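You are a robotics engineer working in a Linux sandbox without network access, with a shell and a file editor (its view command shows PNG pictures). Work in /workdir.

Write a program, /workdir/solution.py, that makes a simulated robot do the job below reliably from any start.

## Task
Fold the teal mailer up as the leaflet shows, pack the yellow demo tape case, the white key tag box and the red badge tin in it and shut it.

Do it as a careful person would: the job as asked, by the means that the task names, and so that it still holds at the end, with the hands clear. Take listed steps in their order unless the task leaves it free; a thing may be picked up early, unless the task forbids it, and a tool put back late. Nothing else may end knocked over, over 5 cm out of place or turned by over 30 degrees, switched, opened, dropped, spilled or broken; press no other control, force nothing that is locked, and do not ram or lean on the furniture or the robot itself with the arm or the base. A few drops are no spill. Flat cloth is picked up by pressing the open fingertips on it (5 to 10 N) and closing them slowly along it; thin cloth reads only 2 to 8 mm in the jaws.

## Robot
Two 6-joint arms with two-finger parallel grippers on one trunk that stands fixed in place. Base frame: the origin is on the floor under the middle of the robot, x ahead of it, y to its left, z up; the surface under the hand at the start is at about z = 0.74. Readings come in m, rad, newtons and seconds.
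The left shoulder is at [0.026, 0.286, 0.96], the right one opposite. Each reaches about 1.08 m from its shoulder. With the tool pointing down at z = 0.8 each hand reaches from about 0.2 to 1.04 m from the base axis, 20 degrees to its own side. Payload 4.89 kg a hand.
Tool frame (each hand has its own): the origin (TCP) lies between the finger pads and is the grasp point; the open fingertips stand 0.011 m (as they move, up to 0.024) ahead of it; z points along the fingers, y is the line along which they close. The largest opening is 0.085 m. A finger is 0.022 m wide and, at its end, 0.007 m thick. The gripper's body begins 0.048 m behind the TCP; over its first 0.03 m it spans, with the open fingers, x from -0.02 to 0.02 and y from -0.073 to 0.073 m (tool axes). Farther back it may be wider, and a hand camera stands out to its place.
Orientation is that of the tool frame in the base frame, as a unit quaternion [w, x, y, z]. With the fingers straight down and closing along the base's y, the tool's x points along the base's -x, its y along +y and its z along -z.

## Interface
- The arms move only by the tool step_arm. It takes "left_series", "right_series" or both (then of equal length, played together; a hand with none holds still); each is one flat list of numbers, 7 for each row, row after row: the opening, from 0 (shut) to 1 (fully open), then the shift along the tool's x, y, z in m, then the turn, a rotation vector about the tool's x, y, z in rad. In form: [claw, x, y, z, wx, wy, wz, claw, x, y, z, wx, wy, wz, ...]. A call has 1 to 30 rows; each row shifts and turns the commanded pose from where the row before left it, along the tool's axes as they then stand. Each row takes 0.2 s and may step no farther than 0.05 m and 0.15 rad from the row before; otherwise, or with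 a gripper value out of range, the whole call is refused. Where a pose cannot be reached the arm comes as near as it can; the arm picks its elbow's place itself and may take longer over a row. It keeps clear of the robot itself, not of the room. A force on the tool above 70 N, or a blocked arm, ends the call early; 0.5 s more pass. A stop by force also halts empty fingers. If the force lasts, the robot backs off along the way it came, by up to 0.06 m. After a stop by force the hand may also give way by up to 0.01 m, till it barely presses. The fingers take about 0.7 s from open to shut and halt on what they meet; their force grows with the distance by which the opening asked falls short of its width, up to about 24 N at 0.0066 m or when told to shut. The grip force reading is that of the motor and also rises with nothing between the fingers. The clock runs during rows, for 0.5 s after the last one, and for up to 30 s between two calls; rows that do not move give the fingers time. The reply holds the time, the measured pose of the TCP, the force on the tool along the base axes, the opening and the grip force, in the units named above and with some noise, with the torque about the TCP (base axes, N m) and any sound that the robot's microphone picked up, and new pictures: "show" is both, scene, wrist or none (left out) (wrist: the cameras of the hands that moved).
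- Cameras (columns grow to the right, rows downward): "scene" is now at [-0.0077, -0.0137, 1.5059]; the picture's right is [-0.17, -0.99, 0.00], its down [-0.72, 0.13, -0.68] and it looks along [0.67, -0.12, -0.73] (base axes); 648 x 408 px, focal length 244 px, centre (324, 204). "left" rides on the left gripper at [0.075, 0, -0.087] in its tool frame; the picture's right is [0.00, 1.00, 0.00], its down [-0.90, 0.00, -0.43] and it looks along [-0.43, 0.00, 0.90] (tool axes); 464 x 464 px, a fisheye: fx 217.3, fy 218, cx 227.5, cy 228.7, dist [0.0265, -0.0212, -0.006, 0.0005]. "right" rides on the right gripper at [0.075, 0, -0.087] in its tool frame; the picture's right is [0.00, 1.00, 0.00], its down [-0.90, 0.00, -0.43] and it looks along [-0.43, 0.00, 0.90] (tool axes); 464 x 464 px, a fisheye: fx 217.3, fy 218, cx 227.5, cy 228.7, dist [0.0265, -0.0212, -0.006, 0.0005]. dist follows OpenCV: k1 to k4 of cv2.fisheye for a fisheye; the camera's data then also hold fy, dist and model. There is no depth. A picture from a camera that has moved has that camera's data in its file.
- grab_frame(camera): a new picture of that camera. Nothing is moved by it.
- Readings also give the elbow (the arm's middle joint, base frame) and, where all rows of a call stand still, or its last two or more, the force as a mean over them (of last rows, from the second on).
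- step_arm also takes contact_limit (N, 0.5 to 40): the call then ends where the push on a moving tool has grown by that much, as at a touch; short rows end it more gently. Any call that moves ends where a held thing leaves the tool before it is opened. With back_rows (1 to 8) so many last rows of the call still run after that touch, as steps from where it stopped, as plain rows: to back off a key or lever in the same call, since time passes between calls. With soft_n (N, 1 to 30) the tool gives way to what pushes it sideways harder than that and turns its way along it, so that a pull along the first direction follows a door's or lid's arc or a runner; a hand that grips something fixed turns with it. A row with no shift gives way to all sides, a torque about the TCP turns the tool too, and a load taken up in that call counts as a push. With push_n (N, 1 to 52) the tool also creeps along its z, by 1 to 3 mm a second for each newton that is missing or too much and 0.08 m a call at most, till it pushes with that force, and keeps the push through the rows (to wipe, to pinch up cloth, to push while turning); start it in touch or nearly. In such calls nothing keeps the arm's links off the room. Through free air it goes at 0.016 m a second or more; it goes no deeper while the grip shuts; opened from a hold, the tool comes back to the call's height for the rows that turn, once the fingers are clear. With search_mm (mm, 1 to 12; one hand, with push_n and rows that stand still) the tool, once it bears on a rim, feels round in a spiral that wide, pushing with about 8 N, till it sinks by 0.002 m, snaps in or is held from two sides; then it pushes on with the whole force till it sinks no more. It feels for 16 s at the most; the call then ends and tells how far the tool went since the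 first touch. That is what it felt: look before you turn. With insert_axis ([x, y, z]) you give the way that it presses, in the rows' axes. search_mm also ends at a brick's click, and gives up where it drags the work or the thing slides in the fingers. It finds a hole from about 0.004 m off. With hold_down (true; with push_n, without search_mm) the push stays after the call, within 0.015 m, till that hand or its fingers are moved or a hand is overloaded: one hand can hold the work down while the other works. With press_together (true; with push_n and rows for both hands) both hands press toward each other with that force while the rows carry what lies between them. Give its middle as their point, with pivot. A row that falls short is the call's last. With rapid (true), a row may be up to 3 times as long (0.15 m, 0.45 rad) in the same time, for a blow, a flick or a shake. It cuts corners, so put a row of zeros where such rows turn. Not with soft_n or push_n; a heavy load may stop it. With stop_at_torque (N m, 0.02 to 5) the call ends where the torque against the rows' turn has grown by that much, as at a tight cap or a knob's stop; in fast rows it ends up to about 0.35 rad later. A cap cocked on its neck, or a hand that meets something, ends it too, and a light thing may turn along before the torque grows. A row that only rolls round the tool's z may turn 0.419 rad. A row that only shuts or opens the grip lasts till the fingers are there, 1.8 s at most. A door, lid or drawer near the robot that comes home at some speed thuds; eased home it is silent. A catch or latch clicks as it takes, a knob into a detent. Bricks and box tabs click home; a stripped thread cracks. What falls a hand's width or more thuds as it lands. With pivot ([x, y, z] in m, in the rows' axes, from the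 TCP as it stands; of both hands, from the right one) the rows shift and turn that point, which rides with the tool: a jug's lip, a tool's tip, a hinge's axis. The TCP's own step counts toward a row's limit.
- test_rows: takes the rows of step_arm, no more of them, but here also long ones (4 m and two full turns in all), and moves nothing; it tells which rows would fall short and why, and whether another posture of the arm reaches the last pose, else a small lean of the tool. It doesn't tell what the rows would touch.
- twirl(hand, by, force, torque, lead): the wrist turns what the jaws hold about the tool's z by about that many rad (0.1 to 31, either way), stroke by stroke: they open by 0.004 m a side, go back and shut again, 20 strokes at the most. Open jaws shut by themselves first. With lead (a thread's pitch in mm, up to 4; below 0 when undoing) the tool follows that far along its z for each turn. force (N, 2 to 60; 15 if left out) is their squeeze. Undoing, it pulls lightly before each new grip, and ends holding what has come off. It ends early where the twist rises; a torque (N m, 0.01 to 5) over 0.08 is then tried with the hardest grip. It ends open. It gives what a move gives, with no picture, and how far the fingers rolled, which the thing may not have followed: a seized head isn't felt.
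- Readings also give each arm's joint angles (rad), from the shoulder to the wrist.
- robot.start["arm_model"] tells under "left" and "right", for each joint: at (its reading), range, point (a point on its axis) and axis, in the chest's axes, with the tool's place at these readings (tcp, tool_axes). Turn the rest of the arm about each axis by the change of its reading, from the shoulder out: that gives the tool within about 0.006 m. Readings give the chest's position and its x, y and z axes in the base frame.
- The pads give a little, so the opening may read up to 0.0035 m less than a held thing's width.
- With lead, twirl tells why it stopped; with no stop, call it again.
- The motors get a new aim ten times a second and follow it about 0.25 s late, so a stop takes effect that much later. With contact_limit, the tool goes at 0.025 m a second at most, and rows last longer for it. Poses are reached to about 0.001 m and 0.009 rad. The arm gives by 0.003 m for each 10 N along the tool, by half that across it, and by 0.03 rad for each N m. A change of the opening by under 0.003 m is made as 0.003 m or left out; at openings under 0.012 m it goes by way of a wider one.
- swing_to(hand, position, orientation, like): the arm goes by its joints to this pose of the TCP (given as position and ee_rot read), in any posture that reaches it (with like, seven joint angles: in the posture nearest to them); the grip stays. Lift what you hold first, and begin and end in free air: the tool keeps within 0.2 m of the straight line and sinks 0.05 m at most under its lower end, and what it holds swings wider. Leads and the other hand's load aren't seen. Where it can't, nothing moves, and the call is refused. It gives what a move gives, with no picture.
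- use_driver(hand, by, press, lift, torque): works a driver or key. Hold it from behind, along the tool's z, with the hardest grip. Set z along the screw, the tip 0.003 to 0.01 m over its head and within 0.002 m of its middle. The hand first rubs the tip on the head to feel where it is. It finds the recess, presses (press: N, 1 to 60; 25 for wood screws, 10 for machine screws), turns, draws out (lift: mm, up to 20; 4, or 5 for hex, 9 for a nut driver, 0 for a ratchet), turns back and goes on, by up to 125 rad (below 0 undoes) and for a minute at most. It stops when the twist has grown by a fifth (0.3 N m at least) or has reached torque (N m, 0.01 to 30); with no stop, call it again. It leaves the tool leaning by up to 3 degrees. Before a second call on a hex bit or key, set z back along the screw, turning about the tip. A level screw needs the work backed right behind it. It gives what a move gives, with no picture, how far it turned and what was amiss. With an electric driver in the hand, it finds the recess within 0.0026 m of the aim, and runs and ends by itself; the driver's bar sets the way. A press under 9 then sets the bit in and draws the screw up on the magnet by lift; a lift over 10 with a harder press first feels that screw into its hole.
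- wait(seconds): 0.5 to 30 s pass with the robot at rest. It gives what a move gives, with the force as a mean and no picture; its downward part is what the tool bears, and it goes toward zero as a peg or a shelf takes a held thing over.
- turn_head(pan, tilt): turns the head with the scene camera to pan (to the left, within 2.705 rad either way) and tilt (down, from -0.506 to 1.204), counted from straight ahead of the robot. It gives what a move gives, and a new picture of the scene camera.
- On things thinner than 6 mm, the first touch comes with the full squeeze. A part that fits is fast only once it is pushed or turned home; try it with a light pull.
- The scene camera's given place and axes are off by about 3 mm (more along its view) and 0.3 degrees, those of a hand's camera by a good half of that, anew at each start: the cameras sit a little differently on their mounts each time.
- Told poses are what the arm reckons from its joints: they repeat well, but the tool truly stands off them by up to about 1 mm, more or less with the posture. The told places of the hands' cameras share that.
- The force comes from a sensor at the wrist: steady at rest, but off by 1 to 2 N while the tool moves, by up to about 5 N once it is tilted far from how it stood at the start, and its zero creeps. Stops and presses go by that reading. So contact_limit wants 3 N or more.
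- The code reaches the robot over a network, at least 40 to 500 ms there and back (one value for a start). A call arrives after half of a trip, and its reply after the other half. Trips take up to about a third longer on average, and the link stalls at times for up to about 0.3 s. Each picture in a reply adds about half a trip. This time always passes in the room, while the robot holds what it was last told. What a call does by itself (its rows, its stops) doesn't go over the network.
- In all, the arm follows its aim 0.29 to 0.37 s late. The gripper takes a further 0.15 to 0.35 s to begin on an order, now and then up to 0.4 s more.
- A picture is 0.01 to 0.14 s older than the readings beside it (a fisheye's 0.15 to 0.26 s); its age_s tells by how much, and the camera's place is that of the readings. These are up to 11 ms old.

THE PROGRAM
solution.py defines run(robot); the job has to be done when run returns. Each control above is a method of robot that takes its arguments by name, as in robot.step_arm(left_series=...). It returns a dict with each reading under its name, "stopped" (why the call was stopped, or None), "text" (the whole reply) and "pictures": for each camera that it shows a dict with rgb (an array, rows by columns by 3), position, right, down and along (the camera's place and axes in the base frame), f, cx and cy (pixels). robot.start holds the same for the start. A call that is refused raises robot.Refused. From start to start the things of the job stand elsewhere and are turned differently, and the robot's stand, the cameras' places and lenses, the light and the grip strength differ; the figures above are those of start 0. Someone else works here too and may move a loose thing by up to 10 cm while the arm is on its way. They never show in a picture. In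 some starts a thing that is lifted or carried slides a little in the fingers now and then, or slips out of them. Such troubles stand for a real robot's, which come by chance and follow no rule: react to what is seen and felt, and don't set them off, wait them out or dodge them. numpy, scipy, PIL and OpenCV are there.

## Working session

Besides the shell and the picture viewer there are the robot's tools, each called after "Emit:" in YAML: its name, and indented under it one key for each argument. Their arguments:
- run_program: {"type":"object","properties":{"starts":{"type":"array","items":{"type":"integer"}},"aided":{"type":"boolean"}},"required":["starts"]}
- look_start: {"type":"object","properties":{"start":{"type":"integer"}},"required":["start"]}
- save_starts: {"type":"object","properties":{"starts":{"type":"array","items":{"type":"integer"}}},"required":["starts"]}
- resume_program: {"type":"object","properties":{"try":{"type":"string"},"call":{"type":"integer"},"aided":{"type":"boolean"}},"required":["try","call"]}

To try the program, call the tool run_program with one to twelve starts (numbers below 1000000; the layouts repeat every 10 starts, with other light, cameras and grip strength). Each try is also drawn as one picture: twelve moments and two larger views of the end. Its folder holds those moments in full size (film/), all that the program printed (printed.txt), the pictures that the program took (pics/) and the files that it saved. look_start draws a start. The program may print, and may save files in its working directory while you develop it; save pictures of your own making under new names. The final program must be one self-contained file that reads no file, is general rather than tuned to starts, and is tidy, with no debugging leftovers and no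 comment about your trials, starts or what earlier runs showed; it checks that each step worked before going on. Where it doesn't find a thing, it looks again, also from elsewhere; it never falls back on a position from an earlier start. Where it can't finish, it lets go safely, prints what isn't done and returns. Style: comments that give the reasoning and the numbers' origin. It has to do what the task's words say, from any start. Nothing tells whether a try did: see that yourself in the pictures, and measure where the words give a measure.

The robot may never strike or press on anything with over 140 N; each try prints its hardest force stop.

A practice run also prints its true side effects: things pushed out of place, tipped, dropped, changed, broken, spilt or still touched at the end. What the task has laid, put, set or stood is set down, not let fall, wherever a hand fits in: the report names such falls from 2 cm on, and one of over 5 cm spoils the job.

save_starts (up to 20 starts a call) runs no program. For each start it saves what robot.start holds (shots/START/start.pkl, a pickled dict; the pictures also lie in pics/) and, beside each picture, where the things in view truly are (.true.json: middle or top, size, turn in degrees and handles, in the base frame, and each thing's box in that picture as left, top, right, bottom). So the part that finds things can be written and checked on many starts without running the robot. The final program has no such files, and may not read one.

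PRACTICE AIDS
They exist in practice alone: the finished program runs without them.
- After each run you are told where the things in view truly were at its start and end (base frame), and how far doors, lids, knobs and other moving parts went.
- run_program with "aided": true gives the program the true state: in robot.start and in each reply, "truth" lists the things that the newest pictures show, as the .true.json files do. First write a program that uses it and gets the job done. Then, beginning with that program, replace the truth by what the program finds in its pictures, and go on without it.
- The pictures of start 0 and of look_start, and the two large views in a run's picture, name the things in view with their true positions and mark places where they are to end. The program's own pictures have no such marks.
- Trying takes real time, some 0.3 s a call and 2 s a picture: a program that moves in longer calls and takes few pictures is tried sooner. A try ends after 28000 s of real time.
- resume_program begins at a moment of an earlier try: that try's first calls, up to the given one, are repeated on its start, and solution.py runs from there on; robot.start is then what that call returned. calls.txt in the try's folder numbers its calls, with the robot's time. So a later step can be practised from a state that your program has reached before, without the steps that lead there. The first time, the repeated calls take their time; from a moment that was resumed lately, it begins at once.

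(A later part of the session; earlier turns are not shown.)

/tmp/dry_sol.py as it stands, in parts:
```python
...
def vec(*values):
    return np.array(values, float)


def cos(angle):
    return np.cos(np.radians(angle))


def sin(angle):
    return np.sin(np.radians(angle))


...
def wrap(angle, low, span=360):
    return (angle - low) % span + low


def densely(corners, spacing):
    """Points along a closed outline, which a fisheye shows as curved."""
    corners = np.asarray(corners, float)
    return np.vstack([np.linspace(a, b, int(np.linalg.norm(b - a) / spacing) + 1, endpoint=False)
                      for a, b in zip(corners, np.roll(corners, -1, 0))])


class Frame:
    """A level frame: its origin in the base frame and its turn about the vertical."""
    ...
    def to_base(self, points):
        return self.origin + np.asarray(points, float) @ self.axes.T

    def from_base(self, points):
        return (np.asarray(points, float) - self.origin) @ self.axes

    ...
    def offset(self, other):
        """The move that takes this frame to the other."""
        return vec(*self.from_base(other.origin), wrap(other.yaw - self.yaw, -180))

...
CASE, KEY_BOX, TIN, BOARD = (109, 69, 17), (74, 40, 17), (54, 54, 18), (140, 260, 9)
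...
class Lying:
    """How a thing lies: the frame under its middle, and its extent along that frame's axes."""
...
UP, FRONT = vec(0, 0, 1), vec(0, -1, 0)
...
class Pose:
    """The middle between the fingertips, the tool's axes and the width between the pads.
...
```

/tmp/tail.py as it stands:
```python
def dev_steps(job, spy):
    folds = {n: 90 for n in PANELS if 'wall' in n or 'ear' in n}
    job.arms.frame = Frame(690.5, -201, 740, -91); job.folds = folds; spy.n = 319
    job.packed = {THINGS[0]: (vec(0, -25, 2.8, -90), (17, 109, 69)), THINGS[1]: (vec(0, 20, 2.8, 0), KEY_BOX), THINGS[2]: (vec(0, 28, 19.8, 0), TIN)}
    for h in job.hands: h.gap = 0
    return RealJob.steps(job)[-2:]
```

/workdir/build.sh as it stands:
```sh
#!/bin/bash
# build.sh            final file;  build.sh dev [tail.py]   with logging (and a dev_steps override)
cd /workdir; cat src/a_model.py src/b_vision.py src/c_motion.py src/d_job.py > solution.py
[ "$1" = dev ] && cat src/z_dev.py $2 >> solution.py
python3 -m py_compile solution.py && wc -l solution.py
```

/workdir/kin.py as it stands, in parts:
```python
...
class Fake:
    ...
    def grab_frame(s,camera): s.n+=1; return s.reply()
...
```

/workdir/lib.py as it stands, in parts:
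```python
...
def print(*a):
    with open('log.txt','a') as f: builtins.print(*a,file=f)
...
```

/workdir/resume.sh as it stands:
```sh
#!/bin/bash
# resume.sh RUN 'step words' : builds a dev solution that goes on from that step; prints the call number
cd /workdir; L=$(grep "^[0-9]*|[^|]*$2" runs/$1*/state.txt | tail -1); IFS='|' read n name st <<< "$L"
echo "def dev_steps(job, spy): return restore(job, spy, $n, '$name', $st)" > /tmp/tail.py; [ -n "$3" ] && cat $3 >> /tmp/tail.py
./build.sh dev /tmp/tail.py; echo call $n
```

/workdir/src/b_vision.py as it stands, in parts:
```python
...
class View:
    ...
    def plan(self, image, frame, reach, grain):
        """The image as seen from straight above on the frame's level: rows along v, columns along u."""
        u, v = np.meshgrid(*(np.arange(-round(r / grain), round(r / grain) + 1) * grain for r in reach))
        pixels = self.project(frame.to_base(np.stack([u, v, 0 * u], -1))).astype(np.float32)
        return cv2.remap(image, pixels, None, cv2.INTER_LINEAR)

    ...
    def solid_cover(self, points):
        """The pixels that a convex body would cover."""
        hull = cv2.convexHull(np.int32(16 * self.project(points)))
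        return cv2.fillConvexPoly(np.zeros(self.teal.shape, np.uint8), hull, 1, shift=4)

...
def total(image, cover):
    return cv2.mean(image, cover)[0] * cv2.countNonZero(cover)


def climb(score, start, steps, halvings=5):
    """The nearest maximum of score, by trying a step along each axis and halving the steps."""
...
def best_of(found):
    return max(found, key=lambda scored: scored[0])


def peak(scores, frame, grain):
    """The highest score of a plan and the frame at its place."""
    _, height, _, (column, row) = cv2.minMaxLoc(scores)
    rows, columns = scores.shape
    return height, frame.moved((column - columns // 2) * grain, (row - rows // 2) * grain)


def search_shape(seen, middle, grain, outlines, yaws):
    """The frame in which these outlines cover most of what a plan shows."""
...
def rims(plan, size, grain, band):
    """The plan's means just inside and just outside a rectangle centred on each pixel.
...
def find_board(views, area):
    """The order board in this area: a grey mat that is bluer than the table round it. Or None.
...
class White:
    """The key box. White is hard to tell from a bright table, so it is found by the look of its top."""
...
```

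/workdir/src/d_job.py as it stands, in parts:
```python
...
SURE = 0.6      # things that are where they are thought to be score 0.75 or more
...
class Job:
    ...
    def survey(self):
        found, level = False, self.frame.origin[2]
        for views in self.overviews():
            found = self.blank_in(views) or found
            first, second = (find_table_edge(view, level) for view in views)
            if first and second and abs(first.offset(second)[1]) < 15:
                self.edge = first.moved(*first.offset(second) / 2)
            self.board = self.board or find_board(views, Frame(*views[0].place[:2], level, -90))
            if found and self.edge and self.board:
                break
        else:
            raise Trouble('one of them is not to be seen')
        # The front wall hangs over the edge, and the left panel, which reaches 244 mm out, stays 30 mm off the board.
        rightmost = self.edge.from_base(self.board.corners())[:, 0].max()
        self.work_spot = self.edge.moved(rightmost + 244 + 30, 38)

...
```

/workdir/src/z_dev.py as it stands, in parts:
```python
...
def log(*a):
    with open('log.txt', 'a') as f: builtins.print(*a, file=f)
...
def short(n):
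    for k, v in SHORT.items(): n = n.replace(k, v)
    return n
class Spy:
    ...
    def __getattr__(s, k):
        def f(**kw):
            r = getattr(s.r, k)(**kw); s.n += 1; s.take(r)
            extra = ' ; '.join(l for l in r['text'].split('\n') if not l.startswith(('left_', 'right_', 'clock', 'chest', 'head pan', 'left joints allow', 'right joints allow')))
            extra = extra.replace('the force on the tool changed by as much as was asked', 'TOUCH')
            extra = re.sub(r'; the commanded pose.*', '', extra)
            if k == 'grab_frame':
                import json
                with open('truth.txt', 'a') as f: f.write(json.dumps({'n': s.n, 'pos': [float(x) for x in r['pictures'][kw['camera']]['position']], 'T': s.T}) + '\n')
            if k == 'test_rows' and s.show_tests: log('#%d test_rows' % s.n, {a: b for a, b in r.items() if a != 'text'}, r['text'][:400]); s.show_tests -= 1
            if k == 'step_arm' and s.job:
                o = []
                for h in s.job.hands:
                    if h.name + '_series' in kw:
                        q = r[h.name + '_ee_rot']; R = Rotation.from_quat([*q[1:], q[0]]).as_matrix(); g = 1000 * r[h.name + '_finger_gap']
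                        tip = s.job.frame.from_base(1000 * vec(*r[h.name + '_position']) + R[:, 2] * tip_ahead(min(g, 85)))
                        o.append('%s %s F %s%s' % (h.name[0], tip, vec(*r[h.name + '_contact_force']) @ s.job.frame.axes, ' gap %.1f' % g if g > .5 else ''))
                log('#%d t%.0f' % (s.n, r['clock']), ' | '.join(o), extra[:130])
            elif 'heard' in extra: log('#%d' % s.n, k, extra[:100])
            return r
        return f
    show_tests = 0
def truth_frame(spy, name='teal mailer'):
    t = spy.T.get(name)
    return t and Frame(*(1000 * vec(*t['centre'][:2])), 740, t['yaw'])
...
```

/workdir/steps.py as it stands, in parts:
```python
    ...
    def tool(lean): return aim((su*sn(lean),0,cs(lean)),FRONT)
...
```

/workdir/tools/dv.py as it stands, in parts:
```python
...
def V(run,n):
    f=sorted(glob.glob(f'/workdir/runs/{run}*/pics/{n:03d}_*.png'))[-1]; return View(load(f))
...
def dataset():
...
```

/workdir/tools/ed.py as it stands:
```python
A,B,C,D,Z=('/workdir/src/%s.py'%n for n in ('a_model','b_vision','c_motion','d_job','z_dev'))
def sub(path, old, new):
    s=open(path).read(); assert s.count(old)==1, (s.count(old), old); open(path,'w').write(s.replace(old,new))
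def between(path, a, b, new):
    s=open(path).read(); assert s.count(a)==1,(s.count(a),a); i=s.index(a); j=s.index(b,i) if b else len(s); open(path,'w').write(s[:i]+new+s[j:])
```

View /workdir/pics/s.png

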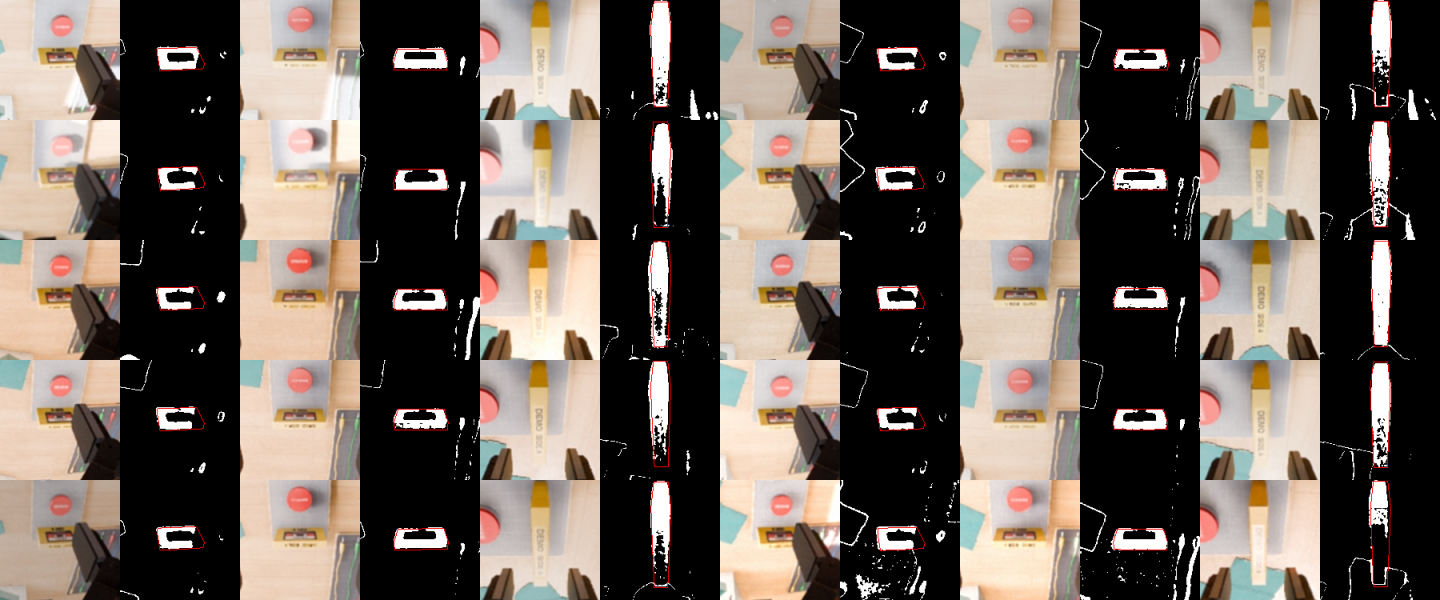

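```bash
cd /workdir && python3 - <<'EOF'
exec(open('/workdir/tools/ed.py').read())
between(B,"def find_board","class White",'''def find_board(view, near):
    """The order board under the frame `near`: a grey mat that is bluer than the table round it. Or None.

    Things may hide its far end, so only its near two thirds are matched."""
    grain, part, found = 2, (BOARD[0], 170), []
    r, _, b = cv2.split(view.rgb)
    grey = np.where(view.teal < 0, np.clip((b - r) / (b + r + 20), -0.14, 0.05), -0.14)
    for yaw in range(-8, 9, 2):
        middle = near.moved(0, -40, BOARD[2], yaw)
        inside, outside = rims(view.plan(grey, middle, (170, 220), grain), part, grain, 7)
        steps = np.clip(inside - outside, 0, 0.1)[:3]
        found.append(peak(np.cbrt(steps.prod(0))[50:-50, 45:-45], middle, grain))
    height, frame = best_of(found)
    return Lying(frame.moved(0, (BOARD[1] - part[1]) / 2, -BOARD[2]), BOARD) if height > 0.015 else None


class Coloured:
    """A thing that is found by its colour.

    bodies maps each extent that it can lie with to the points that span its coloured part; fill is the share
    of that part that labels and glare leave coloured."""

    def __init__(self, name, colour, bodies, fill):
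        self.name, self.colour, self.bodies, self.fill = name, colour, bodies, fill

    def mask(self, view):
        """Without specks and lines, such as the fringes of other things, or leads."""
        return cv2.morphologyEx(np.float32(self.colour(*cv2.split(view.rgb))), cv2.MORPH_OPEN, np.ones((3, 3)))

    def cover(self, view, lying):
        return view.solid_cover(lying.frame.to_base(self.bodies[lying.size]))

    def fit(self, views, lying):
        gains = [np.where(self.mask(view), 1, -0.3 * view.known).astype(np.float32) for view in views]

        def moved(x):
            return Lying(lying.frame.moved(x[0], x[1], 0, x[2]), lying.size)

        def score(x):
            return sum(total(gain, self.cover(view, moved(x))) for view, gain in zip(views, gains))

        x, height = max((climb(score, (0, 0, yaw), (6, 6, 6)) for yaw in (0, -12, 12)), key=lambda f: f[1])
        return height, moved(x)

    def certainty(self, views, lying):
        """1 where the outline is filled with the colour, and none of it lies just outside."""
        within = around = room = 0
        for view in views:
            mask, cover = self.mask(view), self.cover(view, lying)
            rim = max(5, int(np.sqrt(cover.sum()) / 2))
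            within += np.sum(mask * cv2.dilate(cover, np.ones((3, 3))))
            around += np.sum(mask * cv2.dilate(cover, np.ones((rim, rim))))
            room += np.sum(cover * view.known)
        return within / (max(around, self.fill * room) + 20)     # a few pixels prove nothing

    def search(self, views, area, reach):
        """Where the thing is, its outline has the colour at each of its heights and in each view."""
        grain, masks, found = 3, [self.mask(view) for view in views], []
        for size, body in self.bodies.items():
            seen = sum(view.plan(mask, area.moved(0, 0, height), reach, grain)
                       for view, mask in zip(views, masks) for height in np.linspace(body[0, 2], size[2], 5))
            seen -= cv2.GaussianBlur(seen, (0, 0), 50 / grain)      # wide patches, such as the floor, don't count
            rough = search_shape(seen, area, grain, [body[body[:, 2] == size[2]]], range(-90, 90, 6))
            found.append(self.fit(views, Lying(rough, size)))
        _, lying = best_of(found)
        return self.certainty(views, lying), lying

    def refine(self, views, lying):
        """The last view decides; the others settle what cannot be seen in it."""
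        _, lying = self.fit(views, lying)
        return self.certainty(views[-1:], lying), lying


def yellow(r, g, b):
    """Glare pales the case almost to the table's tone, so it is told by its hue against that of the wood."""
    wood = (g > np.percentile(g, 60)) & (r > b + 12) & (r < 250)
    hue = np.median((g - b)[wood]) / max(5, np.median((r - g)[wood])) if wood.any() else 1
    overexposed = 1.5 * np.maximum(r - 248, 0)      # red is cut off first, which turns wood yellow
    return (g - b > (hue + 0.2) * (r - g) + 5 + overexposed) & (r > g - 2)


def red(r, g, b):
    """Even in glare the tin's lid scores 38 by this measure; table and board score 10 at most."""
    return r - g - 1.5 * np.abs(g - b) > 25


def prism(outline, bottom, top):
    return np.array([(x, y, z) for z in (bottom, top) for x, y in outline])


def block(length, width, height):
    return prism(densely(vec((-1, -1), (1, -1), (1, 1), (-1, 1)) * (length, width) / 2, 30), 0, height)


''')
between(B,"THINGS = (",None,'''# The case stands on its edge, or lies flat after a fall. Only the tin's lid, its upper half, is red.
THINGS = (Coloured('yellow demo tape case', yellow,
                   {size: block(*size) for size in (CASE, (CASE[0], CASE[2], CASE[1]))}, fill=0.55),
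          White(),
          Coloured('red badge tin', red,
                   {TIN: prism([TIN[0] / 2 * vec(cos(a), sin(a)) for a in range(0, 360, 15)], TIN[2] / 2, TIN[2])},
                   fill=0.75))
''')
EOF
cat > t8.py <<'EOF'
exec(open('tools/dv.py').read())
D=dataset()
def e(l,t,th): 
    o=t.frame.offset(l.frame); return '%.0f,%.0f,%.0f%s'%(o[0],o[1],0 if 'tin' in th.name else wrap(o[3],-90,180),'' if l.size==t.size else '!')
for d in D:
    V_=d['views']; s=d['name']+' '; hints=[]
    for i,th in enumerate(THINGS):
        t=d['true'][i]
        q,l=th.search(V_[:1],Frame(*V_[0].place[:2]+(80,0),749,-90),(250,250)); s+='| S %.2f %s '%(q,e(l,t,th)); hints.append(l.frame.origin)
        if i==1: continue
        for vs in ([V_[2],V_[4]],[V_[3],V_[4]]):
            q,l=th.search(vs,d['board'].moved(0,0,9),(170,170)); s+='F %.2f %s '%(q,e(l,t,th))
        q,l=th.refine(vs+[V_[5+i]],l); s+='N %.2f %s '%(q,e(l,t,th))
    b=find_board(V_[0],Frame(*np.median(hints,0)[:2],740,-90)); print(s,'| B',b and d['board'].offset(b.frame).round())
vs=[V('042',n) for n in (239,242,249)]; th=THINGS[0]
q,l=th.search(vs[:2],Frame(789,237,740,-90),(170,170)); print(q,l.frame.origin,l.frame.yaw)
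q,l=th.refine(vs,Lying(l.frame.moved(0,0,9),l.size)); print(q,l.frame.origin,l.frame.yaw)
for th in THINGS[::2]:
    q,l=th.search([V('042',3)],Frame(755,180,749,-90),(250,250)); print(q,l.frame.origin,l.frame.yaw)
EOF
python3 t8.py
```

```text
20 | S 0.98 1,-4,1 F 0.99 0,-3,0 F 0.99 1,-4,1 N 0.99 -0,-2,-2 | S 1.11 -3,-2,0 | S 0.98 0,-3,0 F 0.99 0,-2,0 F 0.99 -0,-3,0 N 0.99 0,-2,0  | B [0. 0. 0. 0.]
21 | S 0.98 2,-3,2 F 0.99 2,-3,0 F 0.99 1,-3,0 N 0.99 0,-1,-2 | S 1.04 -2,-0,1 | S 0.97 1,-1,0 F 0.99 1,-0,0 F 0.99 2,-0,0 N 0.99 1,-0,0  | B [1. 4. 0. 2.]
23 | S 0.69 -3,6,8 F 0.99 -3,1,-1 F 0.99 -1,0,-0 N 0.99 -1,1,-0 | S 0.76 5,2,-2 | S 0.98 -3,2,0 F 0.97 -2,1,0 F 0.97 -2,-1,0 N 0.99 -2,0,0  | B [-4.  3.  0.  1.]
24 | S 0.98 2,-3,3 F 0.99 3,-2,1 F 0.99 3,-2,1 N 0.99 2,-1,0 | S 0.98 3,2,1 | S 0.97 2,-0,0 F 0.99 3,-0,0 F 0.99 3,-0,0 N 0.99 2,0,0  | B [2. 5. 0. 0.]
25 | S 0.98 2,-3,0 F 0.99 3,-0,1 F 0.99 4,-2,0 N 0.99 3,-2,0 | S 0.81 -4,-0,1 | S 0.98 3,0,0 F 0.99 3,1,0 F 0.98 4,-0,0 N 0.99 3,0,0  | B [4. 1. 0. 0.]
26 | S 0.98 -1,-3,0 F 0.99 1,-4,-1 F 0.99 0,-4,-2 N 0.99 -1,-1,-2 | S 1.15 -2,-3,0 | S 0.98 -1,-4,0 F 0.99 -0,-4,0 F 0.99 1,-4,0 N 0.99 -0,-3,0  | B [-3. -3.  0.  0.]
27 | S 0.98 3,-3,0 F 0.99 3,-3,-0 F 0.99 3,-4,-2 N 0.99 0,-3,-1 | S 0.95 -3,1,-3 | S 0.98 3,-1,0 F 0.99 2,-1,0 F 0.99 2,-1,0 N 0.99 2,-1,0  | B [ -0. -12.   0.   4.]
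28 | S 0.92 1,1,-2 F 0.99 2,-0,0 F 0.99 2,-0,0 N 0.99 2,1,1 | S 1.12 5,-0,0 | S 0.98 1,1,0 F 0.99 2,1,0 F 0.99 0,1,0 N 0.99 1,2,0  | B [1. 6. 0. 0.]
29 | S 0.98 3,-4,4 F 0.99 2,-3,1 F 0.99 2,-3,0 N 0.98 1,-2,-1 | S 1.14 0,3,1 | S 0.98 1,-2,0 F 0.98 3,-2,0 F 0.99 1,-2,0 N 0.99 1,-1,0  | B [1. 2. 0. 3.]
32 | S 0.30 -95,211,-84 F 0.99 3,-2,0 F 0.99 2,-2,0 N 0.69 2,-2,0 | S 1.14 1,2,0 | S 0.98 2,-2,0 F 0.97 3,-3,0 F 0.99 2,-2,0 N 0.99 2,-1,0  | B [2. 1. 0. 0.]
0.989373 [743.2 119.6 740. ] -90.375
0.9923722 [740.3 124.1 749. ] -90.0
0.9779736 [740.  123.4 749. ] -87.375
0.95699656 [659.6 124.6 749. ] -155.25
```

```bash
cd /workdir && python3 - <<'EOF'
exec(open('/workdir/tools/ed.py').read())
sub(B,"fill=0.55)","fill=0.45)")
sub(D,"            self.board = self.board or find_board(views, Frame(*views[0].place[:2], level, -90))\n",'''            area = Frame(*views[0].place[:2] + (80, 0), level + BOARD[2], -90)
            for thing in THINGS:
                certainty, lying = thing.search(views[:1], area, (250, 250))
                if certainty > SURE:
                    self.last_seen[thing] = lying
            if self.last_seen and not self.board:
                x, y, _ = np.median([lying.frame.origin for lying in self.last_seen.values()], 0)
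                self.board = find_board(views[0], Frame(x, y, level, -90))
''')
EOF
sed -i "s/job.folds = folds;/job.folds = {**folds, 'back wall': 89, 'lid': 0};/" /tmp/tail.py; cat /tmp/tail.py; ./build.sh dev /tmp/tail.py
```

```text
def dev_steps(job, spy):
    folds = {n: 90 for n in PANELS if 'wall' in n or 'ear' in n}
    job.arms.frame = Frame(690.5, -201, 740, -91); job.folds = {**folds, 'back wall': 89, 'lid': 0}; spy.n = 319
    job.packed = {THINGS[0]: (vec(0, -25, 2.8, -90), (17, 109, 69)), THINGS[1]: (vec(0, 20, 2.8, 0), KEY_BOX), THINGS[2]: (vec(0, 28, 19.8, 0), TIN)}
    for h in job.hands: h.gap = 0
    return RealJob.steps(job)[-2:]
1596 solution.py
```

Emit:
resume_program:
  try: "runs/042_start2"
  call: 319
  aided: true

```text
start 2: the program ran to its end; ended at 743 s after 77 calls; force stops 0; side effects: tape mailer lid is still touched; tape mailer flap is still touched; order tin does not stay where it was left; tape mailer does not stay where it was left; order tape does not stay where it was left; order tag does not stay where it was left; picture: runs/045_start2/film.png
truly, at the start (base frame, m): teal mailer middle [0.652, -0.195, 0.741], turned -114.0 degrees; yellow demo tape case middle [0.74, 0.125, 0.783], turned -90.0 degrees; teal mailer inside top [0.655, -0.197, 0.743], turned -114.0 degrees; white key tag box middle [0.556, 0.08, 0.757], turned 178.0 degrees; red badge tin middle [0.66, 0.125, 0.758], turned -90.0 degrees; teal mailer right back ear middle [0.689, -0.34, 0.741], turned to 0.0 degrees (shut 90.0, open 0.0); teal mailer right outer wall middle [0.599, -0.313, 0.741], turned to -0.0 degrees (shut 90.0, open 0.0); teal mailer right wall top middle [0.583, -0.348, 0.741], turned to 0.0 degrees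 (shut 90.0, open 0.0); teal mailer right inner wall middle [0.567, -0.383, 0.741], turned to 0.0 degrees (shut 90.0, open 0.0); teal mailer back wall middle [0.738, -0.234, 0.741], turned to -0.0 degrees (shut 90.0, open 0.0); teal mailer right lid wing middle [0.778, -0.371, 0.741], turned to 0.0 degrees (shut 90.0, open 0.0); teal mailer right front ear middle [0.519, -0.263, 0.741], turned to -0.0 degrees (shut 90.0, open 0.0); order board middle [0.65, 0.125, 0.744], turned -90.0 degrees; teal mailer lid middle [0.823, -0.272, 0.741], turned to -0.0 degrees (shut 90.0, open 0.0); teal mailer front wall middle [0.566, -0.157, 0.741], turned to 0.0 degrees (shut 90.0, open 0.0); teal mailer left back ear middle [0.784, -0.127, 0.741], turned to 0.0 degrees (shut 90.0, open 0.0)
truly, at the end (base frame, m): teal mailer middle [0.651, -0.189, 0.848], turned -176.0 degrees; yellow demo tape case middle [0.65, -0.163, 0.88], turned -176.0 degrees; teal mailer inside top [0.652, -0.192, 0.851], turned -176.0 degrees; white key tag box middle [0.65, -0.208, 0.862], turned -177.0 degrees; red badge tin middle [0.653, -0.212, 0.881], turned -177.0 degrees; teal mailer lid middle [0.656, -0.232, 0.987], turned to -7.9 degrees (shut 90.0, open 0.0); teal mailer tuck flap middle [0.655, -0.201, 1.029], turned to 115.3 degrees (shut 90.0, open 0.0); teal mailer right lid wing middle [0.573, -0.211, 0.987], turned to 90.4 degrees (shut 90.0, open 0.0); teal mailer left lid wing middle [0.737, -0.2, 0.984], turned to 89.5 degrees (shut 90.0, open 0.0); teal mailer back wall middle [0.656, -0.24, 0.895], turned to 89.3 degrees (shut 90.0, open 0.0); teal mailer right wall top middle [0.562, -0.181, 0.92], turned to 88.5 degrees (shut 90.0, open 0.0); teal mailer left wall top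 middle [0.742, -0.169, 0.917], turned to 90.2 degrees (shut 90.0, open 0.0); teal mailer right inner wall middle [0.565, -0.187, 0.885], turned to 90.9 degrees (shut 90.0, open 0.0); teal mailer left inner wall middle [0.738, -0.176, 0.882], turned to 89.2 degrees (shut 90.0, open 0.0); teal mailer right outer wall middle [0.558, -0.188, 0.885], turned to 89.6 degrees (shut 90.0, open 0.0); teal mailer front wall middle [0.647, -0.124, 0.872], turned to 90.1 degrees (shut 90.0, open 0.0)
truly, parts that move: teal mailer right back ear turns from 90 (shut) to 0 (open) degrees: 0 at the start, 0 to 89.6 on the way, 89.5 at the end; teal mailer right outer wall turns from 90 (shut) to 0 (open) degrees: -0 at the start, -0 to 90 on the way, 89.6 at the end; teal mailer right wall top turns from 90 (shut) to 0 (open) degrees: 0 at the start, 0 to 90.2 on the way, 88.5 at the end; teal mailer right inner wall turns from 90 (shut) to 0 (open) degrees: 0 at the start, 0 to 90.9 on the way, 90.9 at the end; teal mailer back wall turns from 90 (shut) to 0 (open) degrees: -0 at the start, -0 to 91.1 on the way, 89.3 at the end; teal mailer right lid wing turns from 90 (shut) to 0 (open) degrees: 0 at the start, 0 to 154.4 on the way, 90.4 at the end; teal mailer right front ear turns from 90 (shut) to 0 (open) degrees: -0 at the start, -0 to 89.6 on the way, 89.5 at the end; teal mailer lid turns from 90 (shut) to 0 (open) degrees: -0 at the start, -7.9 to 63.6 on the way, -7.9 at the end
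Could not shut the lid: something holds the lid up.
Not done: shut the lid
```

```bash
cd /workdir && cut -c1-170 runs/045_start2/log.txt | grep -E "V #|S |==|~" | head -20;  sed -n '/== shut/,$p' runs/045_start2/log.txt | cut -c1-170 | grep -v "truth" ; ls runs/045_start2/film
```

```text
== fold the wings and the flap of the lid
  V #324 mailer True match 0.96 seen err [1.  1.5 0.  0.1] used [1.  1.5 0.  0.1] lid 0/None, Bwall 89/None 0.1s
  V #330 mailer True match 0.97 seen err [2.5 1.5 0.  0.9] used [0.  2.5 0.  0.1] lid 0/-0.8, Bwall 89/89.2 0.1s
  V #338 mailer True match 0.88 seen err [3.5 0.5 0.  1.1] used [0.  1.5 0.  0.1] Lwing 88/90.0, lid 0/-1.4, Bwall 89/89.5 0.1s
  V #345 mailer True match 0.95 seen err [ 3.   2.5  0.  -0.2] used [ 3.   2.5  0.  -0.2] lid 0/-1.4, Bwall 89/89.5 0.2s
  V #351 mailer True match 0.95 seen err [ 0.5  4.   0.  -1.4] used [ 0.   2.5  0.  -0.2] lid 0/-1.2, Bwall 89/89.5 0.1s
  V #359 mailer True match 0.93 seen err [ 2.   3.5  0.  -0.4] used [ 0.   2.5  0.  -0.2] Rwing 88/90.7, lid 0/-1.3, Bwall 89/89.3 0.1s
  V #371 mailer True match 0.92 seen err [ 2.   2.5  0.  -0.1] used [ 0.   2.5  0.  -0.2] lid 2/-0.4, Bwall 89/89.5, flap 38/41.6 0.2s
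  V #378 mailer True match 0.93 seen err [2.5 3.  0.  0.1] used [2.5 3.  0.  0.1] lid 3/-0.4, Bwall 89/89.5 0.2s
  S Bwall 90, Fwall 90, LBear 90, LFear 90, Lin 88, Lwing 90, Lout 90, Ltop 91, RBear 90, RFear 90, Rin 90, Rwing 90, Rout 90, Rtop 89, flap 42 [('case', [-0.0, -22.0, 37
== shut the lid
     ~ truth teal mailer [ 690. -203.  748.] -> [ 669. -203.  741.] -90.0 tilt 0
     ~ truth yellow demo tape case [ 671. -204.  787.] -> [ 647. -203.  778.] -90.0 tilt 1
     ~ truth white key tag box [ 710. -206.  756.] -> [ 689. -206.  751.] -91.0 tilt 0
     ~ truth red badge tin [ 722. -204.  772.] -> [ 698. -204.  769.] -90.0 tilt 0
     ~ truth teal mailer [ 670. -203.  741.] -> [ 654. -178.  742.] -174.0 tilt 1
     ~ truth yellow demo tape case [ 648. -203.  777.] -> [ 652. -159.  778.] -174.0 tilt 1
     ~ truth white key tag box [ 690. -206.  751.] -> [ 654. -200.  752.] -175.0 tilt 1
     ~ truth red badge tin [ 699. -204.  769.] -> [ 656. -207.  769.] -175.0 tilt 1
     ~ truth teal mailer [ 655. -177.  742.] -> [ 651. -186.  780.] -176.0 tilt 9
== shut the lid
#379 t699 r [  1.5  55.8 251.8] F [ 0.5 -0.3 -0.3] gap 38.7 
#380 t704 r [  1.1  22.6 162.1] F [-0.5  0.4  2.2] gap 44.0 
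#381 t712 r [  0.7 -21.1 104.4] F [0.5 2.1 1.5] gap 53.6 
#382 t714 r [  0.7 -24.5  95.6] F [ 0.8 -2.4  4.5] gap 53.6 
#383 t717 r [  1.2 -35.3  90.8] F [1.6 0.6 3.7] gap 80.3 
#384 t719 r [  1.3 -29.8  93.6] F [ 2.5  1.6 36.1] gap 87.1 
#385 t721 r [  0.6 -36.2 140. ] F [0.1 0.5 0.1] gap 81.2 stopped in row 6 (right hand): the held thing left the tool
#387 t723 r [  0.1 -34.8 139. ] F [-0.  -0.5 -0.3] gap 78.4 
#388 t727 r [  0.5 -37.5 121. ] F [-0.  -0.9 41.7] gap 75.3 
#389 t728 r [  0.6 -36.3 120.8] F [-0.2 -0.1  3. ] gap 74.4 stopped in row 5 (right hand): TOUCH
#391 t737 r [  0.5 -36.4 121.3] F [ 0.1  2.  43. ] gap 74.7 
#392 t738 r [  0.6 -39.7 169.4] F [ 0.1  0.1 -1.7] gap 73.5 
EXC Trouble('something holds the lid up') [('g', 1566), ('new', 1518), ('shut_lid', 1423), ('fold', 859), ('press_lid', 1435)]
#393 t740 l [-243.    60.6  225.7] F [-0.4 -0.2 -1. ] 
#394 t740 l [-242.7   60.7  225.5] F [-0.2 -0.3 -0.7] 
#395 t742 r [  0.8 -39.2 239.7] F [ 0.4  0.1 -3.3] gap 73.5 
#396 t743 r [  0.8 -39.2 239.7] F [ 0.7 -0.  -3.5] gap 73.5 
00_580s.png
01_580s.png
02_612s.png
03_612s.png
04_648s.png
05_648s.png
06_684s.png
07_684s.png
08_721s.png
09_721s.png
10_743s.png
11_743s.png
```

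View /workdir/runs/045_start2/film.png

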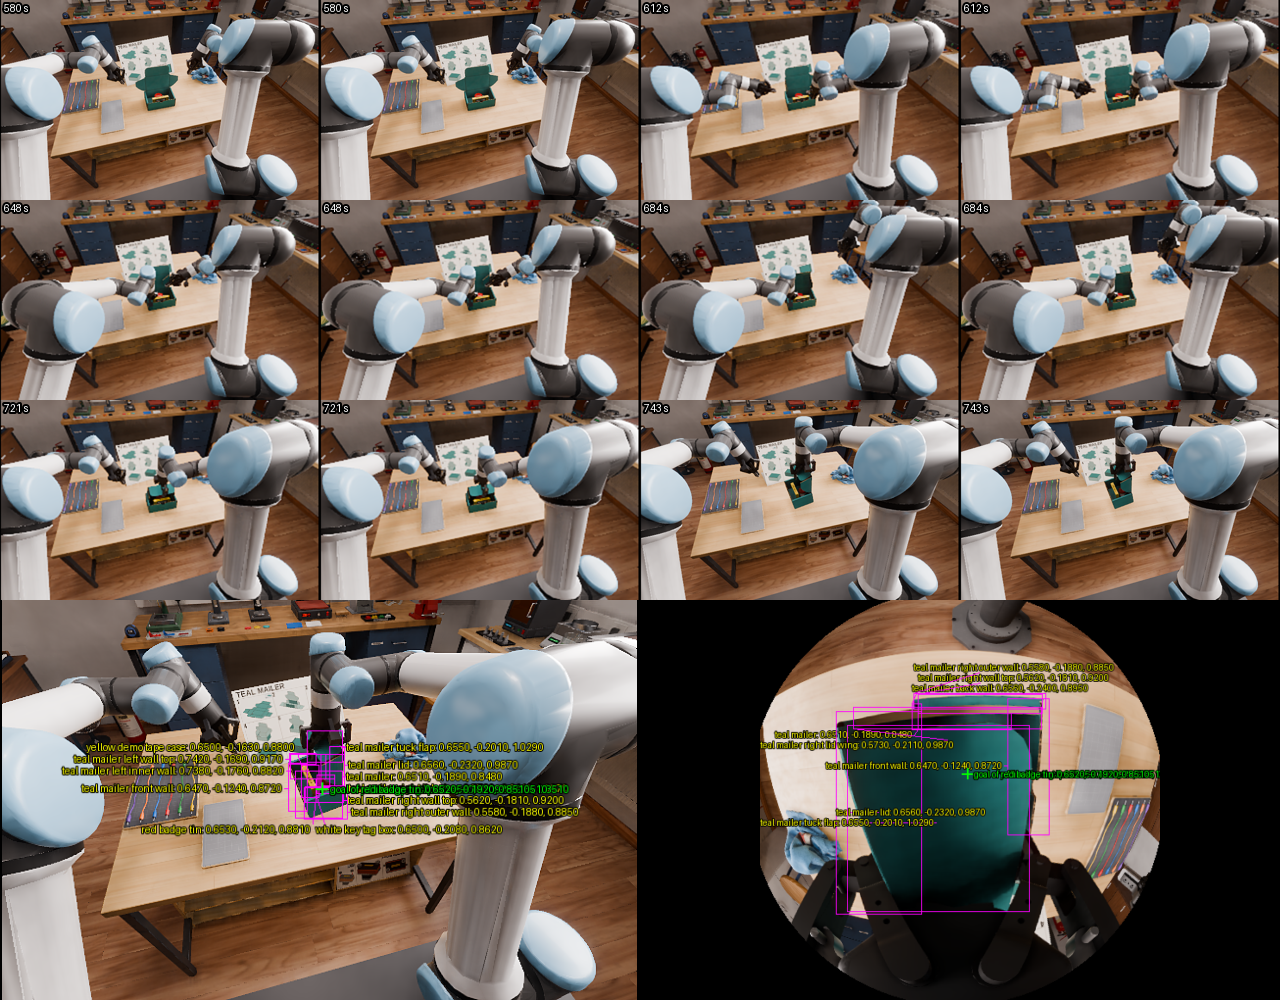

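```bash
cd /workdir && sed -n '/== shut/,/#385/p' runs/045_start2/log.txt | cut -c1-140 | grep -v "tin\|key"; python3 - <<'EOF'
import re
s=open('/workdir/steps.py').read()
i=s.index('def close'); print(s[i:i+2600])
EOF
tail -32 runs/033_start0/log.txt | cut -c1-190
```

```text
== shut the lid
#379 t699 r [  1.5  55.8 251.8] F [ 0.5 -0.3 -0.3] gap 38.7 
#380 t704 r [  1.1  22.6 162.1] F [-0.5  0.4  2.2] gap 44.0 
#381 t712 r [  0.7 -21.1 104.4] F [0.5 2.1 1.5] gap 53.6 
#382 t714 r [  0.7 -24.5  95.6] F [ 0.8 -2.4  4.5] gap 53.6 
#383 t717 r [  1.2 -35.3  90.8] F [1.6 0.6 3.7] gap 80.3 
#384 t719 r [  1.3 -29.8  93.6] F [ 2.5  1.6 36.1] gap 87.1 
     ~ truth teal mailer [ 690. -203.  748.] -> [ 669. -203.  741.] -90.0 tilt 0
     ~ truth yellow demo tape case [ 671. -204.  787.] -> [ 647. -203.  778.] -90.0 tilt 1
#385 t721 r [  0.6 -36.2 140. ] F [0.1 0.5 0.1] gap 81.2 stopped in row 6 (right hand): the held thing left the tool
   #257  lid 2, flap 78
#258 r [ 39.9  32.1 219.6] F [ 1.  -0.2  2.7] gap 3.2 
#259 r [ 40.   32.5 219.2] F [ 1.7 -0.3  0.2] gap 30.1 
#260 r [ 40.   -4.4 262.6] F [ 2.1 -0.  -0.2] gap 30.1 
   #261  lid 1, flap 40, box [1. 3. 2.] yaw -90.0 tilt 0
#262 l [-88.9 -31.2  49.7] F [-1.3 -0.7  0. ] gap 25.5 
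#263 l [-219.2  -50.8  150.1] F [-0.8 -0.6 -0.4] gap 25.5 
#264 r [ -0.6  55.6 251.3] F [ 0.8 -0.5  0.1] gap 38.8 
#265 r [ -0.1  28.6 189.7] F [ 0.9 -1.   3.5] gap 60.5 
   #267  Lwing 87, lid 8, Rwing 88, flap 78, box [1. 3. 1.] yaw -90.0 tilt 0
#268 r [ -0.5  23.5 162.1] F [ 0.9 -0.3  3.2] gap 44.8 
   #270  Lwing 87, lid 9, Rwing 88, flap 112, box [1. 3. 1.] yaw -90.0 tilt 0
#271 r [ -0.3  -0.5 140.8] F [0.3 0.8 4.2] gap 48.3 
   #273  Lwing 87, lid 27, Rwing 88, flap 111, box [1. 3. 1.] yaw -90.0 tilt 0
#274 r [ -0.4 -18.8 113.1] F [ 0.5 -1.2  4.9] gap 50.8 
   #276  Lwing 88, lid 48, Rwing 88, flap 111, box [1. 3. 1.] yaw -90.0 tilt 0
#277 r [ -0.3 -23.9  94.1] F [ 1.5 -0.7  3.7] gap 54.9 
   #279  Lwing 89, lid 60, Rwing 89, flap 109, box [1. 3. 1.] yaw -90.0 tilt 0
#280 r [ -0.2 -34.   89.2] F [2.1 2.6 4.2] gap 79.4 
   #282  Lwing 89, lid 58, Rwing 89, flap 106, box [1. 3. 1.] yaw -90.0 tilt 0
#283 r [ -0.5 -35.4  69.2] F [ 0.8 -1.5  2.8] gap 79.1 
   #285  Lwing 89, lid 86, Rwing 89, flap 94, box [1. 3. 1.] yaw -90.0 tilt 0
#286 r [ -0.  -35.1 138.7] F [ 1.1  0.1 -0.6] gap 78.4 
   #288  Lwing 89, lid 86, Rwing 89, flap 94, box [1. 3. 1.] yaw -90.0 tilt 0
#289 r [ -0.  -39.6  90.2] F [ 0.1 -0.9  0.8] 
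#290 r [ -0.2 -39.4  75.6] F [0.5 0.2 1.7] stopped in row 11 (right hand): the force on the tool changed by as much as was asked; the commanded pose now lies on the row's line, as far along 
   #292  Lwing 89, lid 89, Rwing 89, flap 90
   #294  Lwing 89, lid 89, Rwing 89, flap 90
#295 r [ -0.  -39.7  84.3] F [ 0.5 -0.4 -0.1] 
#296 r [  0.1 -39.6 169.1] F [ 0.4 -0.7  0. ] 
   #298  Lwing 89, lid 89, Rwing 89, flap 90
   #300  Lwing 89, lid 89, Rwing 89, flap 90Traceback (most recent call last):
  File "<stdin>", line 3, in <module>
ValueError: substring not found
```

```bash
cd /workdir && python3 - <<'EOF'
exec(open('/workdir/tools/ed.py').read())
sub(Z,"            elif 'heard' in extra:","""                if s.verbose and (f := truth_frame(s)):
                    m = s.T['teal mailer']
                    log('        ', ', '.join('%s %.0f' % (short(n), t['now']) for n, t in sorted(s.T.items()) if 'now' in t and any(w in n for w in s.verbose)),
                        'box', s.job.frame.from_base(1000 * vec(*m['centre'])), 'yaw', m['yaw'], 'tilt', m.get('tilt'))
            elif 'heard' in extra:""")
sub(Z,"    show_tests = 0\n","    show_tests = 0; verbose = ()\n")
EOF
cat > /tmp/t2.py <<'EOF'
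_steps = dev_steps
def dev_steps(job, spy):
    out = _steps(job, spy); spy.verbose = ('lid', 'flap')
    old = job.right.go
    def go(*path, **k):
        for i in range(0, len(path), 4): old(*path[i:i + 4], **k)
        if 380 < spy.n < 402: spy.grab_frame(camera='left')
    job.right.go = go
    job.press_lid = lambda: None
    return [('look', lambda: job.left.go(Pose(vec(-260, 20, 60), tool((-1, 0, 0.6), UP))))] + out
EOF
./resume.sh 045 'shut the lid' /tmp/t2.py; tail -3 runs/045_start2/calls.txt; grep -n "lid\b.*straddle\|def shut\|def lid" steps.py
```

```text
1605 solution.py
call 378
394 740.4 s step_arm
395 742.2 s step_arm
396 743.1 s step_arm
260:def lid_path(su):
265:def lid(g,h):
```

Emit:
resume_program:
  try: "runs/045_start2"
  call: 378
  aided: true

```text
start 2: the program ran to its end; ended at 746 s after 33 calls; force stops 0; side effects: tape mailer lid is still touched; tape mailer flap is still touched; picture: runs/046_start2/film.png
truly, at the start (base frame, m): teal mailer middle [0.652, -0.195, 0.741], turned -114.0 degrees; yellow demo tape case middle [0.74, 0.125, 0.783], turned -90.0 degrees; teal mailer inside top [0.655, -0.197, 0.743], turned -114.0 degrees; white key tag box middle [0.556, 0.08, 0.757], turned 178.0 degrees; red badge tin middle [0.66, 0.125, 0.758], turned -90.0 degrees; teal mailer right back ear middle [0.689, -0.34, 0.741], turned to 0.0 degrees (shut 90.0, open 0.0); teal mailer right outer wall middle [0.599, -0.313, 0.741], turned to -0.0 degrees (shut 90.0, open 0.0); teal mailer right wall top middle [0.583, -0.348, 0.741], turned to 0.0 degrees (shut 90.0, open 0.0); teal mailer right inner wall middle [0.567, -0.383, 0.741], turned to 0.0 degrees (shut 90.0, open 0.0); teal mailer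 back wall middle [0.738, -0.234, 0.741], turned to -0.0 degrees (shut 90.0, open 0.0); teal mailer right lid wing middle [0.778, -0.371, 0.741], turned to 0.0 degrees (shut 90.0, open 0.0); teal mailer right front ear middle [0.519, -0.263, 0.741], turned to -0.0 degrees (shut 90.0, open 0.0); order board middle [0.65, 0.125, 0.744], turned -90.0 degrees; teal mailer lid middle [0.823, -0.272, 0.741], turned to -0.0 degrees (shut 90.0, open 0.0); teal mailer front wall middle [0.566, -0.157, 0.741], turned to 0.0 degrees (shut 90.0, open 0.0); teal mailer left back ear middle [0.784, -0.127, 0.741], turned to 0.0 degrees (shut 90.0, open 0.0)
truly, at the end (base frame, m): teal mailer middle [0.735, -0.438, 0.937], turned -173.0 degrees; yellow demo tape case middle [0.736, -0.415, 0.973], turned -172.0 degrees; teal mailer inside top [0.735, -0.441, 0.939], turned -173.0 degrees; white key tag box middle [0.736, -0.457, 0.947], turned -173.0 degrees; red badge tin middle [0.743, -0.467, 0.964], turned -171.0 degrees; teal mailer tuck flap middle [0.759, -0.509, 1.122], turned to 97.1 degrees (shut 90.0, open 0.0); teal mailer lid middle [0.755, -0.518, 1.061], turned to -22.4 degrees (shut 90.0, open 0.0); teal mailer right lid wing middle [0.672, -0.504, 1.078], turned to 90.4 degrees (shut 90.0, open 0.0); teal mailer left lid wing middle [0.834, -0.483, 1.064], turned to 89.5 degrees (shut 90.0, open 0.0); teal mailer back wall middle [0.745, -0.496, 0.973], turned to 89.2 degrees (shut 90.0, open 0.0); teal mailer right wall top middle [0.651, -0.448, 1.016], turned to 88.8 degrees (shut 90.0, open 0.0); teal mailer left wall top middle [0.83, -0.425, 1.0], turned to 90.6 degrees (shut 90.0, open 0.0); teal mailer right inner wall middle [0.652, -0.448, 0.981],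 turned to 90.6 degrees (shut 90.0, open 0.0); teal mailer right outer wall middle [0.645, -0.449, 0.981], turned to 89.6 degrees (shut 90.0, open 0.0); teal mailer left inner wall middle [0.823, -0.426, 0.966], turned to 88.8 degrees (shut 90.0, open 0.0); teal mailer left outer wall middle [0.83, -0.425, 0.965], turned to 89.6 degrees (shut 90.0, open 0.0)
truly, parts that move: teal mailer right back ear turns from 90 (shut) to 0 (open) degrees: 0 at the start, 0 to 89.6 on the way, 89.5 at the end; teal mailer right outer wall turns from 90 (shut) to 0 (open) degrees: -0 at the start, -0 to 90 on the way, 89.6 at the end; teal mailer right wall top turns from 90 (shut) to 0 (open) degrees: 0 at the start, 0 to 90.2 on the way, 88.8 at the end; teal mailer right inner wall turns from 90 (shut) to 0 (open) degrees: 0 at the start, 0 to 90.6 on the way, 90.6 at the end; teal mailer back wall turns from 90 (shut) to 0 (open) degrees: -0 at the start, -0 to 91.1 on the way, 89.2 at the end; teal mailer right lid wing turns from 90 (shut) to 0 (open) degrees: 0 at the start, 0 to 154.4 on the way, 90.4 at the end; teal mailer right front ear turns from 90 (shut) to 0 (open) degrees: -0 at the start, -0 to 89.6 on the way, 89.5 at the end; teal mailer lid turns from 90 (shut) to 0 (open) degrees: -0 at the start, -22.4 to 63.2 on the way, -22.4 at the end
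Could not shut the lid: the mailer is not where or as it should be.
Not done: shut the lid
```

```bash
cd /workdir && sed -n 250,300p steps.py; cut -c1-150 runs/046_start2/log.txt | grep -v "~" | head -42; python3 tools/sheet.py 046 @-6:
```

```text
    g.go(**{h:[P(0,f) for f in range(top-5,39,-5)]})
    g.go(**{h:[P(0,40,42,0.35)]},still=3)
    g.go(**{h:[P(0,40,100,0.35)]},step=15); g.look(['scene'],only=['flap','lid'])
def straddle(su,l,f,lean,r=45,slack=0,up=0):
    """near finger on the flap r from its crease, far finger `slack` off the lid"""
    R=aim(along(lean),(su,0,0)); y=outer(lean); n=outer(l+f)
    a=corner(l)+r*along(l+f)+1.4*n
    if y@n>0: a=a+n*7.5*(y@n)
    m=outer(l); gap=min(70,((corner(l)+1.4*m-a)@m)/(y@m)+slack)
    return (a+y*gap/2+[0,0,up],R,gap/85)
def lid_path(su):
    S=lambda *a,**k: straddle(su,*a,**k)
    bend=[S(l,f,0,slack=14) for l,f in ((2,40),(5,50),(7,60),(8,70),(8,80),(8,90),(8,100),(8,108))]+[S(9,113,0,slack=6),S(10,113,0)]
    close=[S(l,113,np.interp(l,(10,25,62),(0,0,27))) for l in range(14,63,3)]
    return S(0,40,0,slack=14,up=25),bend,close
def lid(g,h):
    o='left' if h=='right' else 'right'; su=SU(h); start,bend,close=lid_path(su); L=lambda: g.look(['scene',h],only=['flap','lid','Rwing','Lwing'])
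    off_wall(g,o)
    g.go(**{h:[(start[0]+[0,-20,30],start[1],start[2]),start]})
    g.go(**{h:bend[:5]},step=6,still=1); L()
    g.go(**{h:bend[5:]},step=6,still=3); L()
    g.go(**{h:close[:6]},step=5,still=1); L()
    g.go(**{h:close[6:13]},step=5,still=1); L()
    g.go(**{h:close[13:]},step=4,still=1); L()
    p,R,op=close[-1]; b=p+outer(27)*op*85/2
    def far(b,lean,gap=78): return (b-outer(lean)*gap/2,aim(along(lean),(su,0,0)),gap/85)
    g.go(**{h:[far(b,27,x) for x in np.linspace(op*85,78,6)]},still=2); L()
    g.go(**{h:[far(A([0,b[1]+3,77]),12)]},step=4,still=2); L()
    p=g.tip(h,1); R=aim((0,0,1),FRONT)
    g.go(**{h:[(p+[0,0,15],g.Rb(h)),(p+[0,0,70],g.Rb(h))]},step=12); L()
    g.go(**{h:[((0,-40,130),R,0),((0,-40,90),R,0)]})
    g.go(**{h:[((0,-40,68),R,0)]},step=2,contact_limit=10); L()
    g.r.wait(seconds=6); L()
    g.go(**{h:[((0,-40,85),R,0)]},step=4)
    g.go(**{h:[((0,-40,170),R,0)]}); L()
    g.r.wait(seconds=20); L()
== look
#379 t697 l [-260.1   19.5   60.7] F [ 1.1 -0.2  1. ] 
         Lwing 90, Rwing 90 box [-2.5 -3.   1. ] yaw -90.0 tilt 0
== shut the lid
#380 t701 r [  0.  56. 251.] F [ 0.3  0.3 -0.4] gap 38.7 
         Lwing 90, lid -0, Rwing 90, flap 42 box [-2.5 -3.   1. ] yaw -90.0 tilt 0
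#381 t705 r [  0.4  28.7 199. ] F [1.3 0.4 2.1] gap 57.3 
         Lwing 90, lid 6, Rwing 90, flap 69 box [-2.5 -3.   1. ] yaw -90.0 tilt 0
#382 t708 r [  0.4  31.1 168.4] F [-0.2 -0.7  2.8] gap 60.8 
         Lwing 90, lid 7, Rwing 90, flap 108 box [-2.5 -3.   1. ] yaw -90.0 tilt 0
#383 t710 r [  0.4  22.4 162.5] F [-0.2  0.   2.5] gap 44.0 
         Lwing 90, lid 9, Rwing 90, flap 114 box [-2.5 -3.   1. ] yaw -90.0 tilt 0
#385 t712 r [  0.4   5.6 148.3] F [0.2 0.6 4.9] gap 48.4 
         Lwing 90, lid 18, Rwing 90, flap 114 box [-2.5 -3.   1. ] yaw -90.0 tilt 0
#386 t715 r [  0.4  -6.9 133.3] F [-0.5  0.8  4.1] gap 48.4 
         Lwing 90, lid 30, Rwing 90, flap 116 box [-2.5 -3.   1. ] yaw -90.0 tilt 0
#387 t718 r [  0.5 -17.3 116.7] F [ 0.7 -0.4  1.4] gap 51.5 
         Lwing 90, lid 42, Rwing 90, flap 117 box [-2.5 -4.   1. ] yaw -90.0 tilt 0
#388 t721 r [ -0.1 -23.4 100.2] F [ 2.3 -1.1  4. ] gap 52.7 
         Lwing 90, lid 54, Rwing 90, flap 117 box [-2.5 -4.   1. ] yaw -90.0 tilt 0
#389 t722 r [  0.  -24.1  95.3] F [ 1.2 -1.6  3.9] gap 52.7 
         Lwing 90, lid 57, Rwing 90, flap 117 box [-2.5 -3.   1. ] yaw -90.0 tilt 0
#391 t724 r [  0.6 -29.7  92.5] F [2.1 3.3 3.3] gap 69.8 
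         Lwing 90, lid 56, Rwing 90, flap 105 box [-2.5 -3.   2. ] yaw -90.0 tilt 0
#392 t726 r [  0.5 -35.2  89.6] F [0.2 2.3 1.8] gap 80.3 
         Lwing 90, lid 57, Rwing 90, flap 94 box [-2.5 -3.   1. ] yaw -90.0 tilt 0
#394 t728 r [ -0.1 -30.8  92.5] F [ 3.1  0.9 34.8] gap 87.1 
         Lwing 90, lid 63, Rwing 90, flap 84 box [-2.5 -2.   7. ] yaw -90.0 tilt 6
#396 t730 r [  0.4 -36.6 139.3] F [ 1.2 -0.4 -0.9] gap 81.5 stopped in row 6 (right hand): the held thing left the tool
         Lwing 90, lid 27, Rwing 90, flap 88 box [ -2.6 -25.    1. ] yaw -90.0 tilt 0
#398 t732 r [ -0.2 -35.6 139.5] F [ 1.   0.4 -0.1] gap 78.7 
         Lwing 90, lid 27, Rwing 90, flap 80 box [ -2.6 -24.    1. ] yaw -90.0 tilt 0
#400 t735 l [-214.6   59.3  160.8] F [-0.8 -0.4 -0.8] | r [218.3  60.  166.1] F [ 0.6 -0.2 -2.3] gap 67.6 
         Lwing 90, lid -21, Rwing 90, flap 97 box [155.6  41.6  13. ] yaw -173.0 tilt 5
  V #403 mailer False match 0.75 seen err [ 12.5  39.7   0.  101.1] used [  22.7 -159.5    0.    83.1] lid -29/-20.8, Bwall 89/89.4 0.7s
#404 t739 l [-261.9   58.6  281.2] F [-0.5 -0.2 -0.8] | r [266.1  60.7 286.8] F [ 1.1 -0.  -2.1] gap 67.6 
         Lwing 90, lid -22, Rwing 90, flap 97 box [205.6  43.5 132. ] yaw -173.0 tilt 5
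  V #407 mailer False match 0.68 seen err [-25.6  58.9   0.   89.9] used [  18.6 -209.3    0.    83.1] lid -24/-22.3, Bwall 89/89.3 0.8s
EXC Trouble('the mailer is not where or as it should be') [('g', 1570), ('new', 1522), ('shut_lid', 1423), ('fold', 861), ('inspect', 838)]
#408 t742 l [-288.3   58.4  346.6] F [-0.3 -0.2 -0.4] 
         Lwing 90, lid -22, Rwing 90, flap 97 box [205.6  43.5 132. ] yaw -173.0 tilt 5
#409 t743 l [-288.2   58.3  346.4] F [-0.2 -0.2 -0.3] 
```

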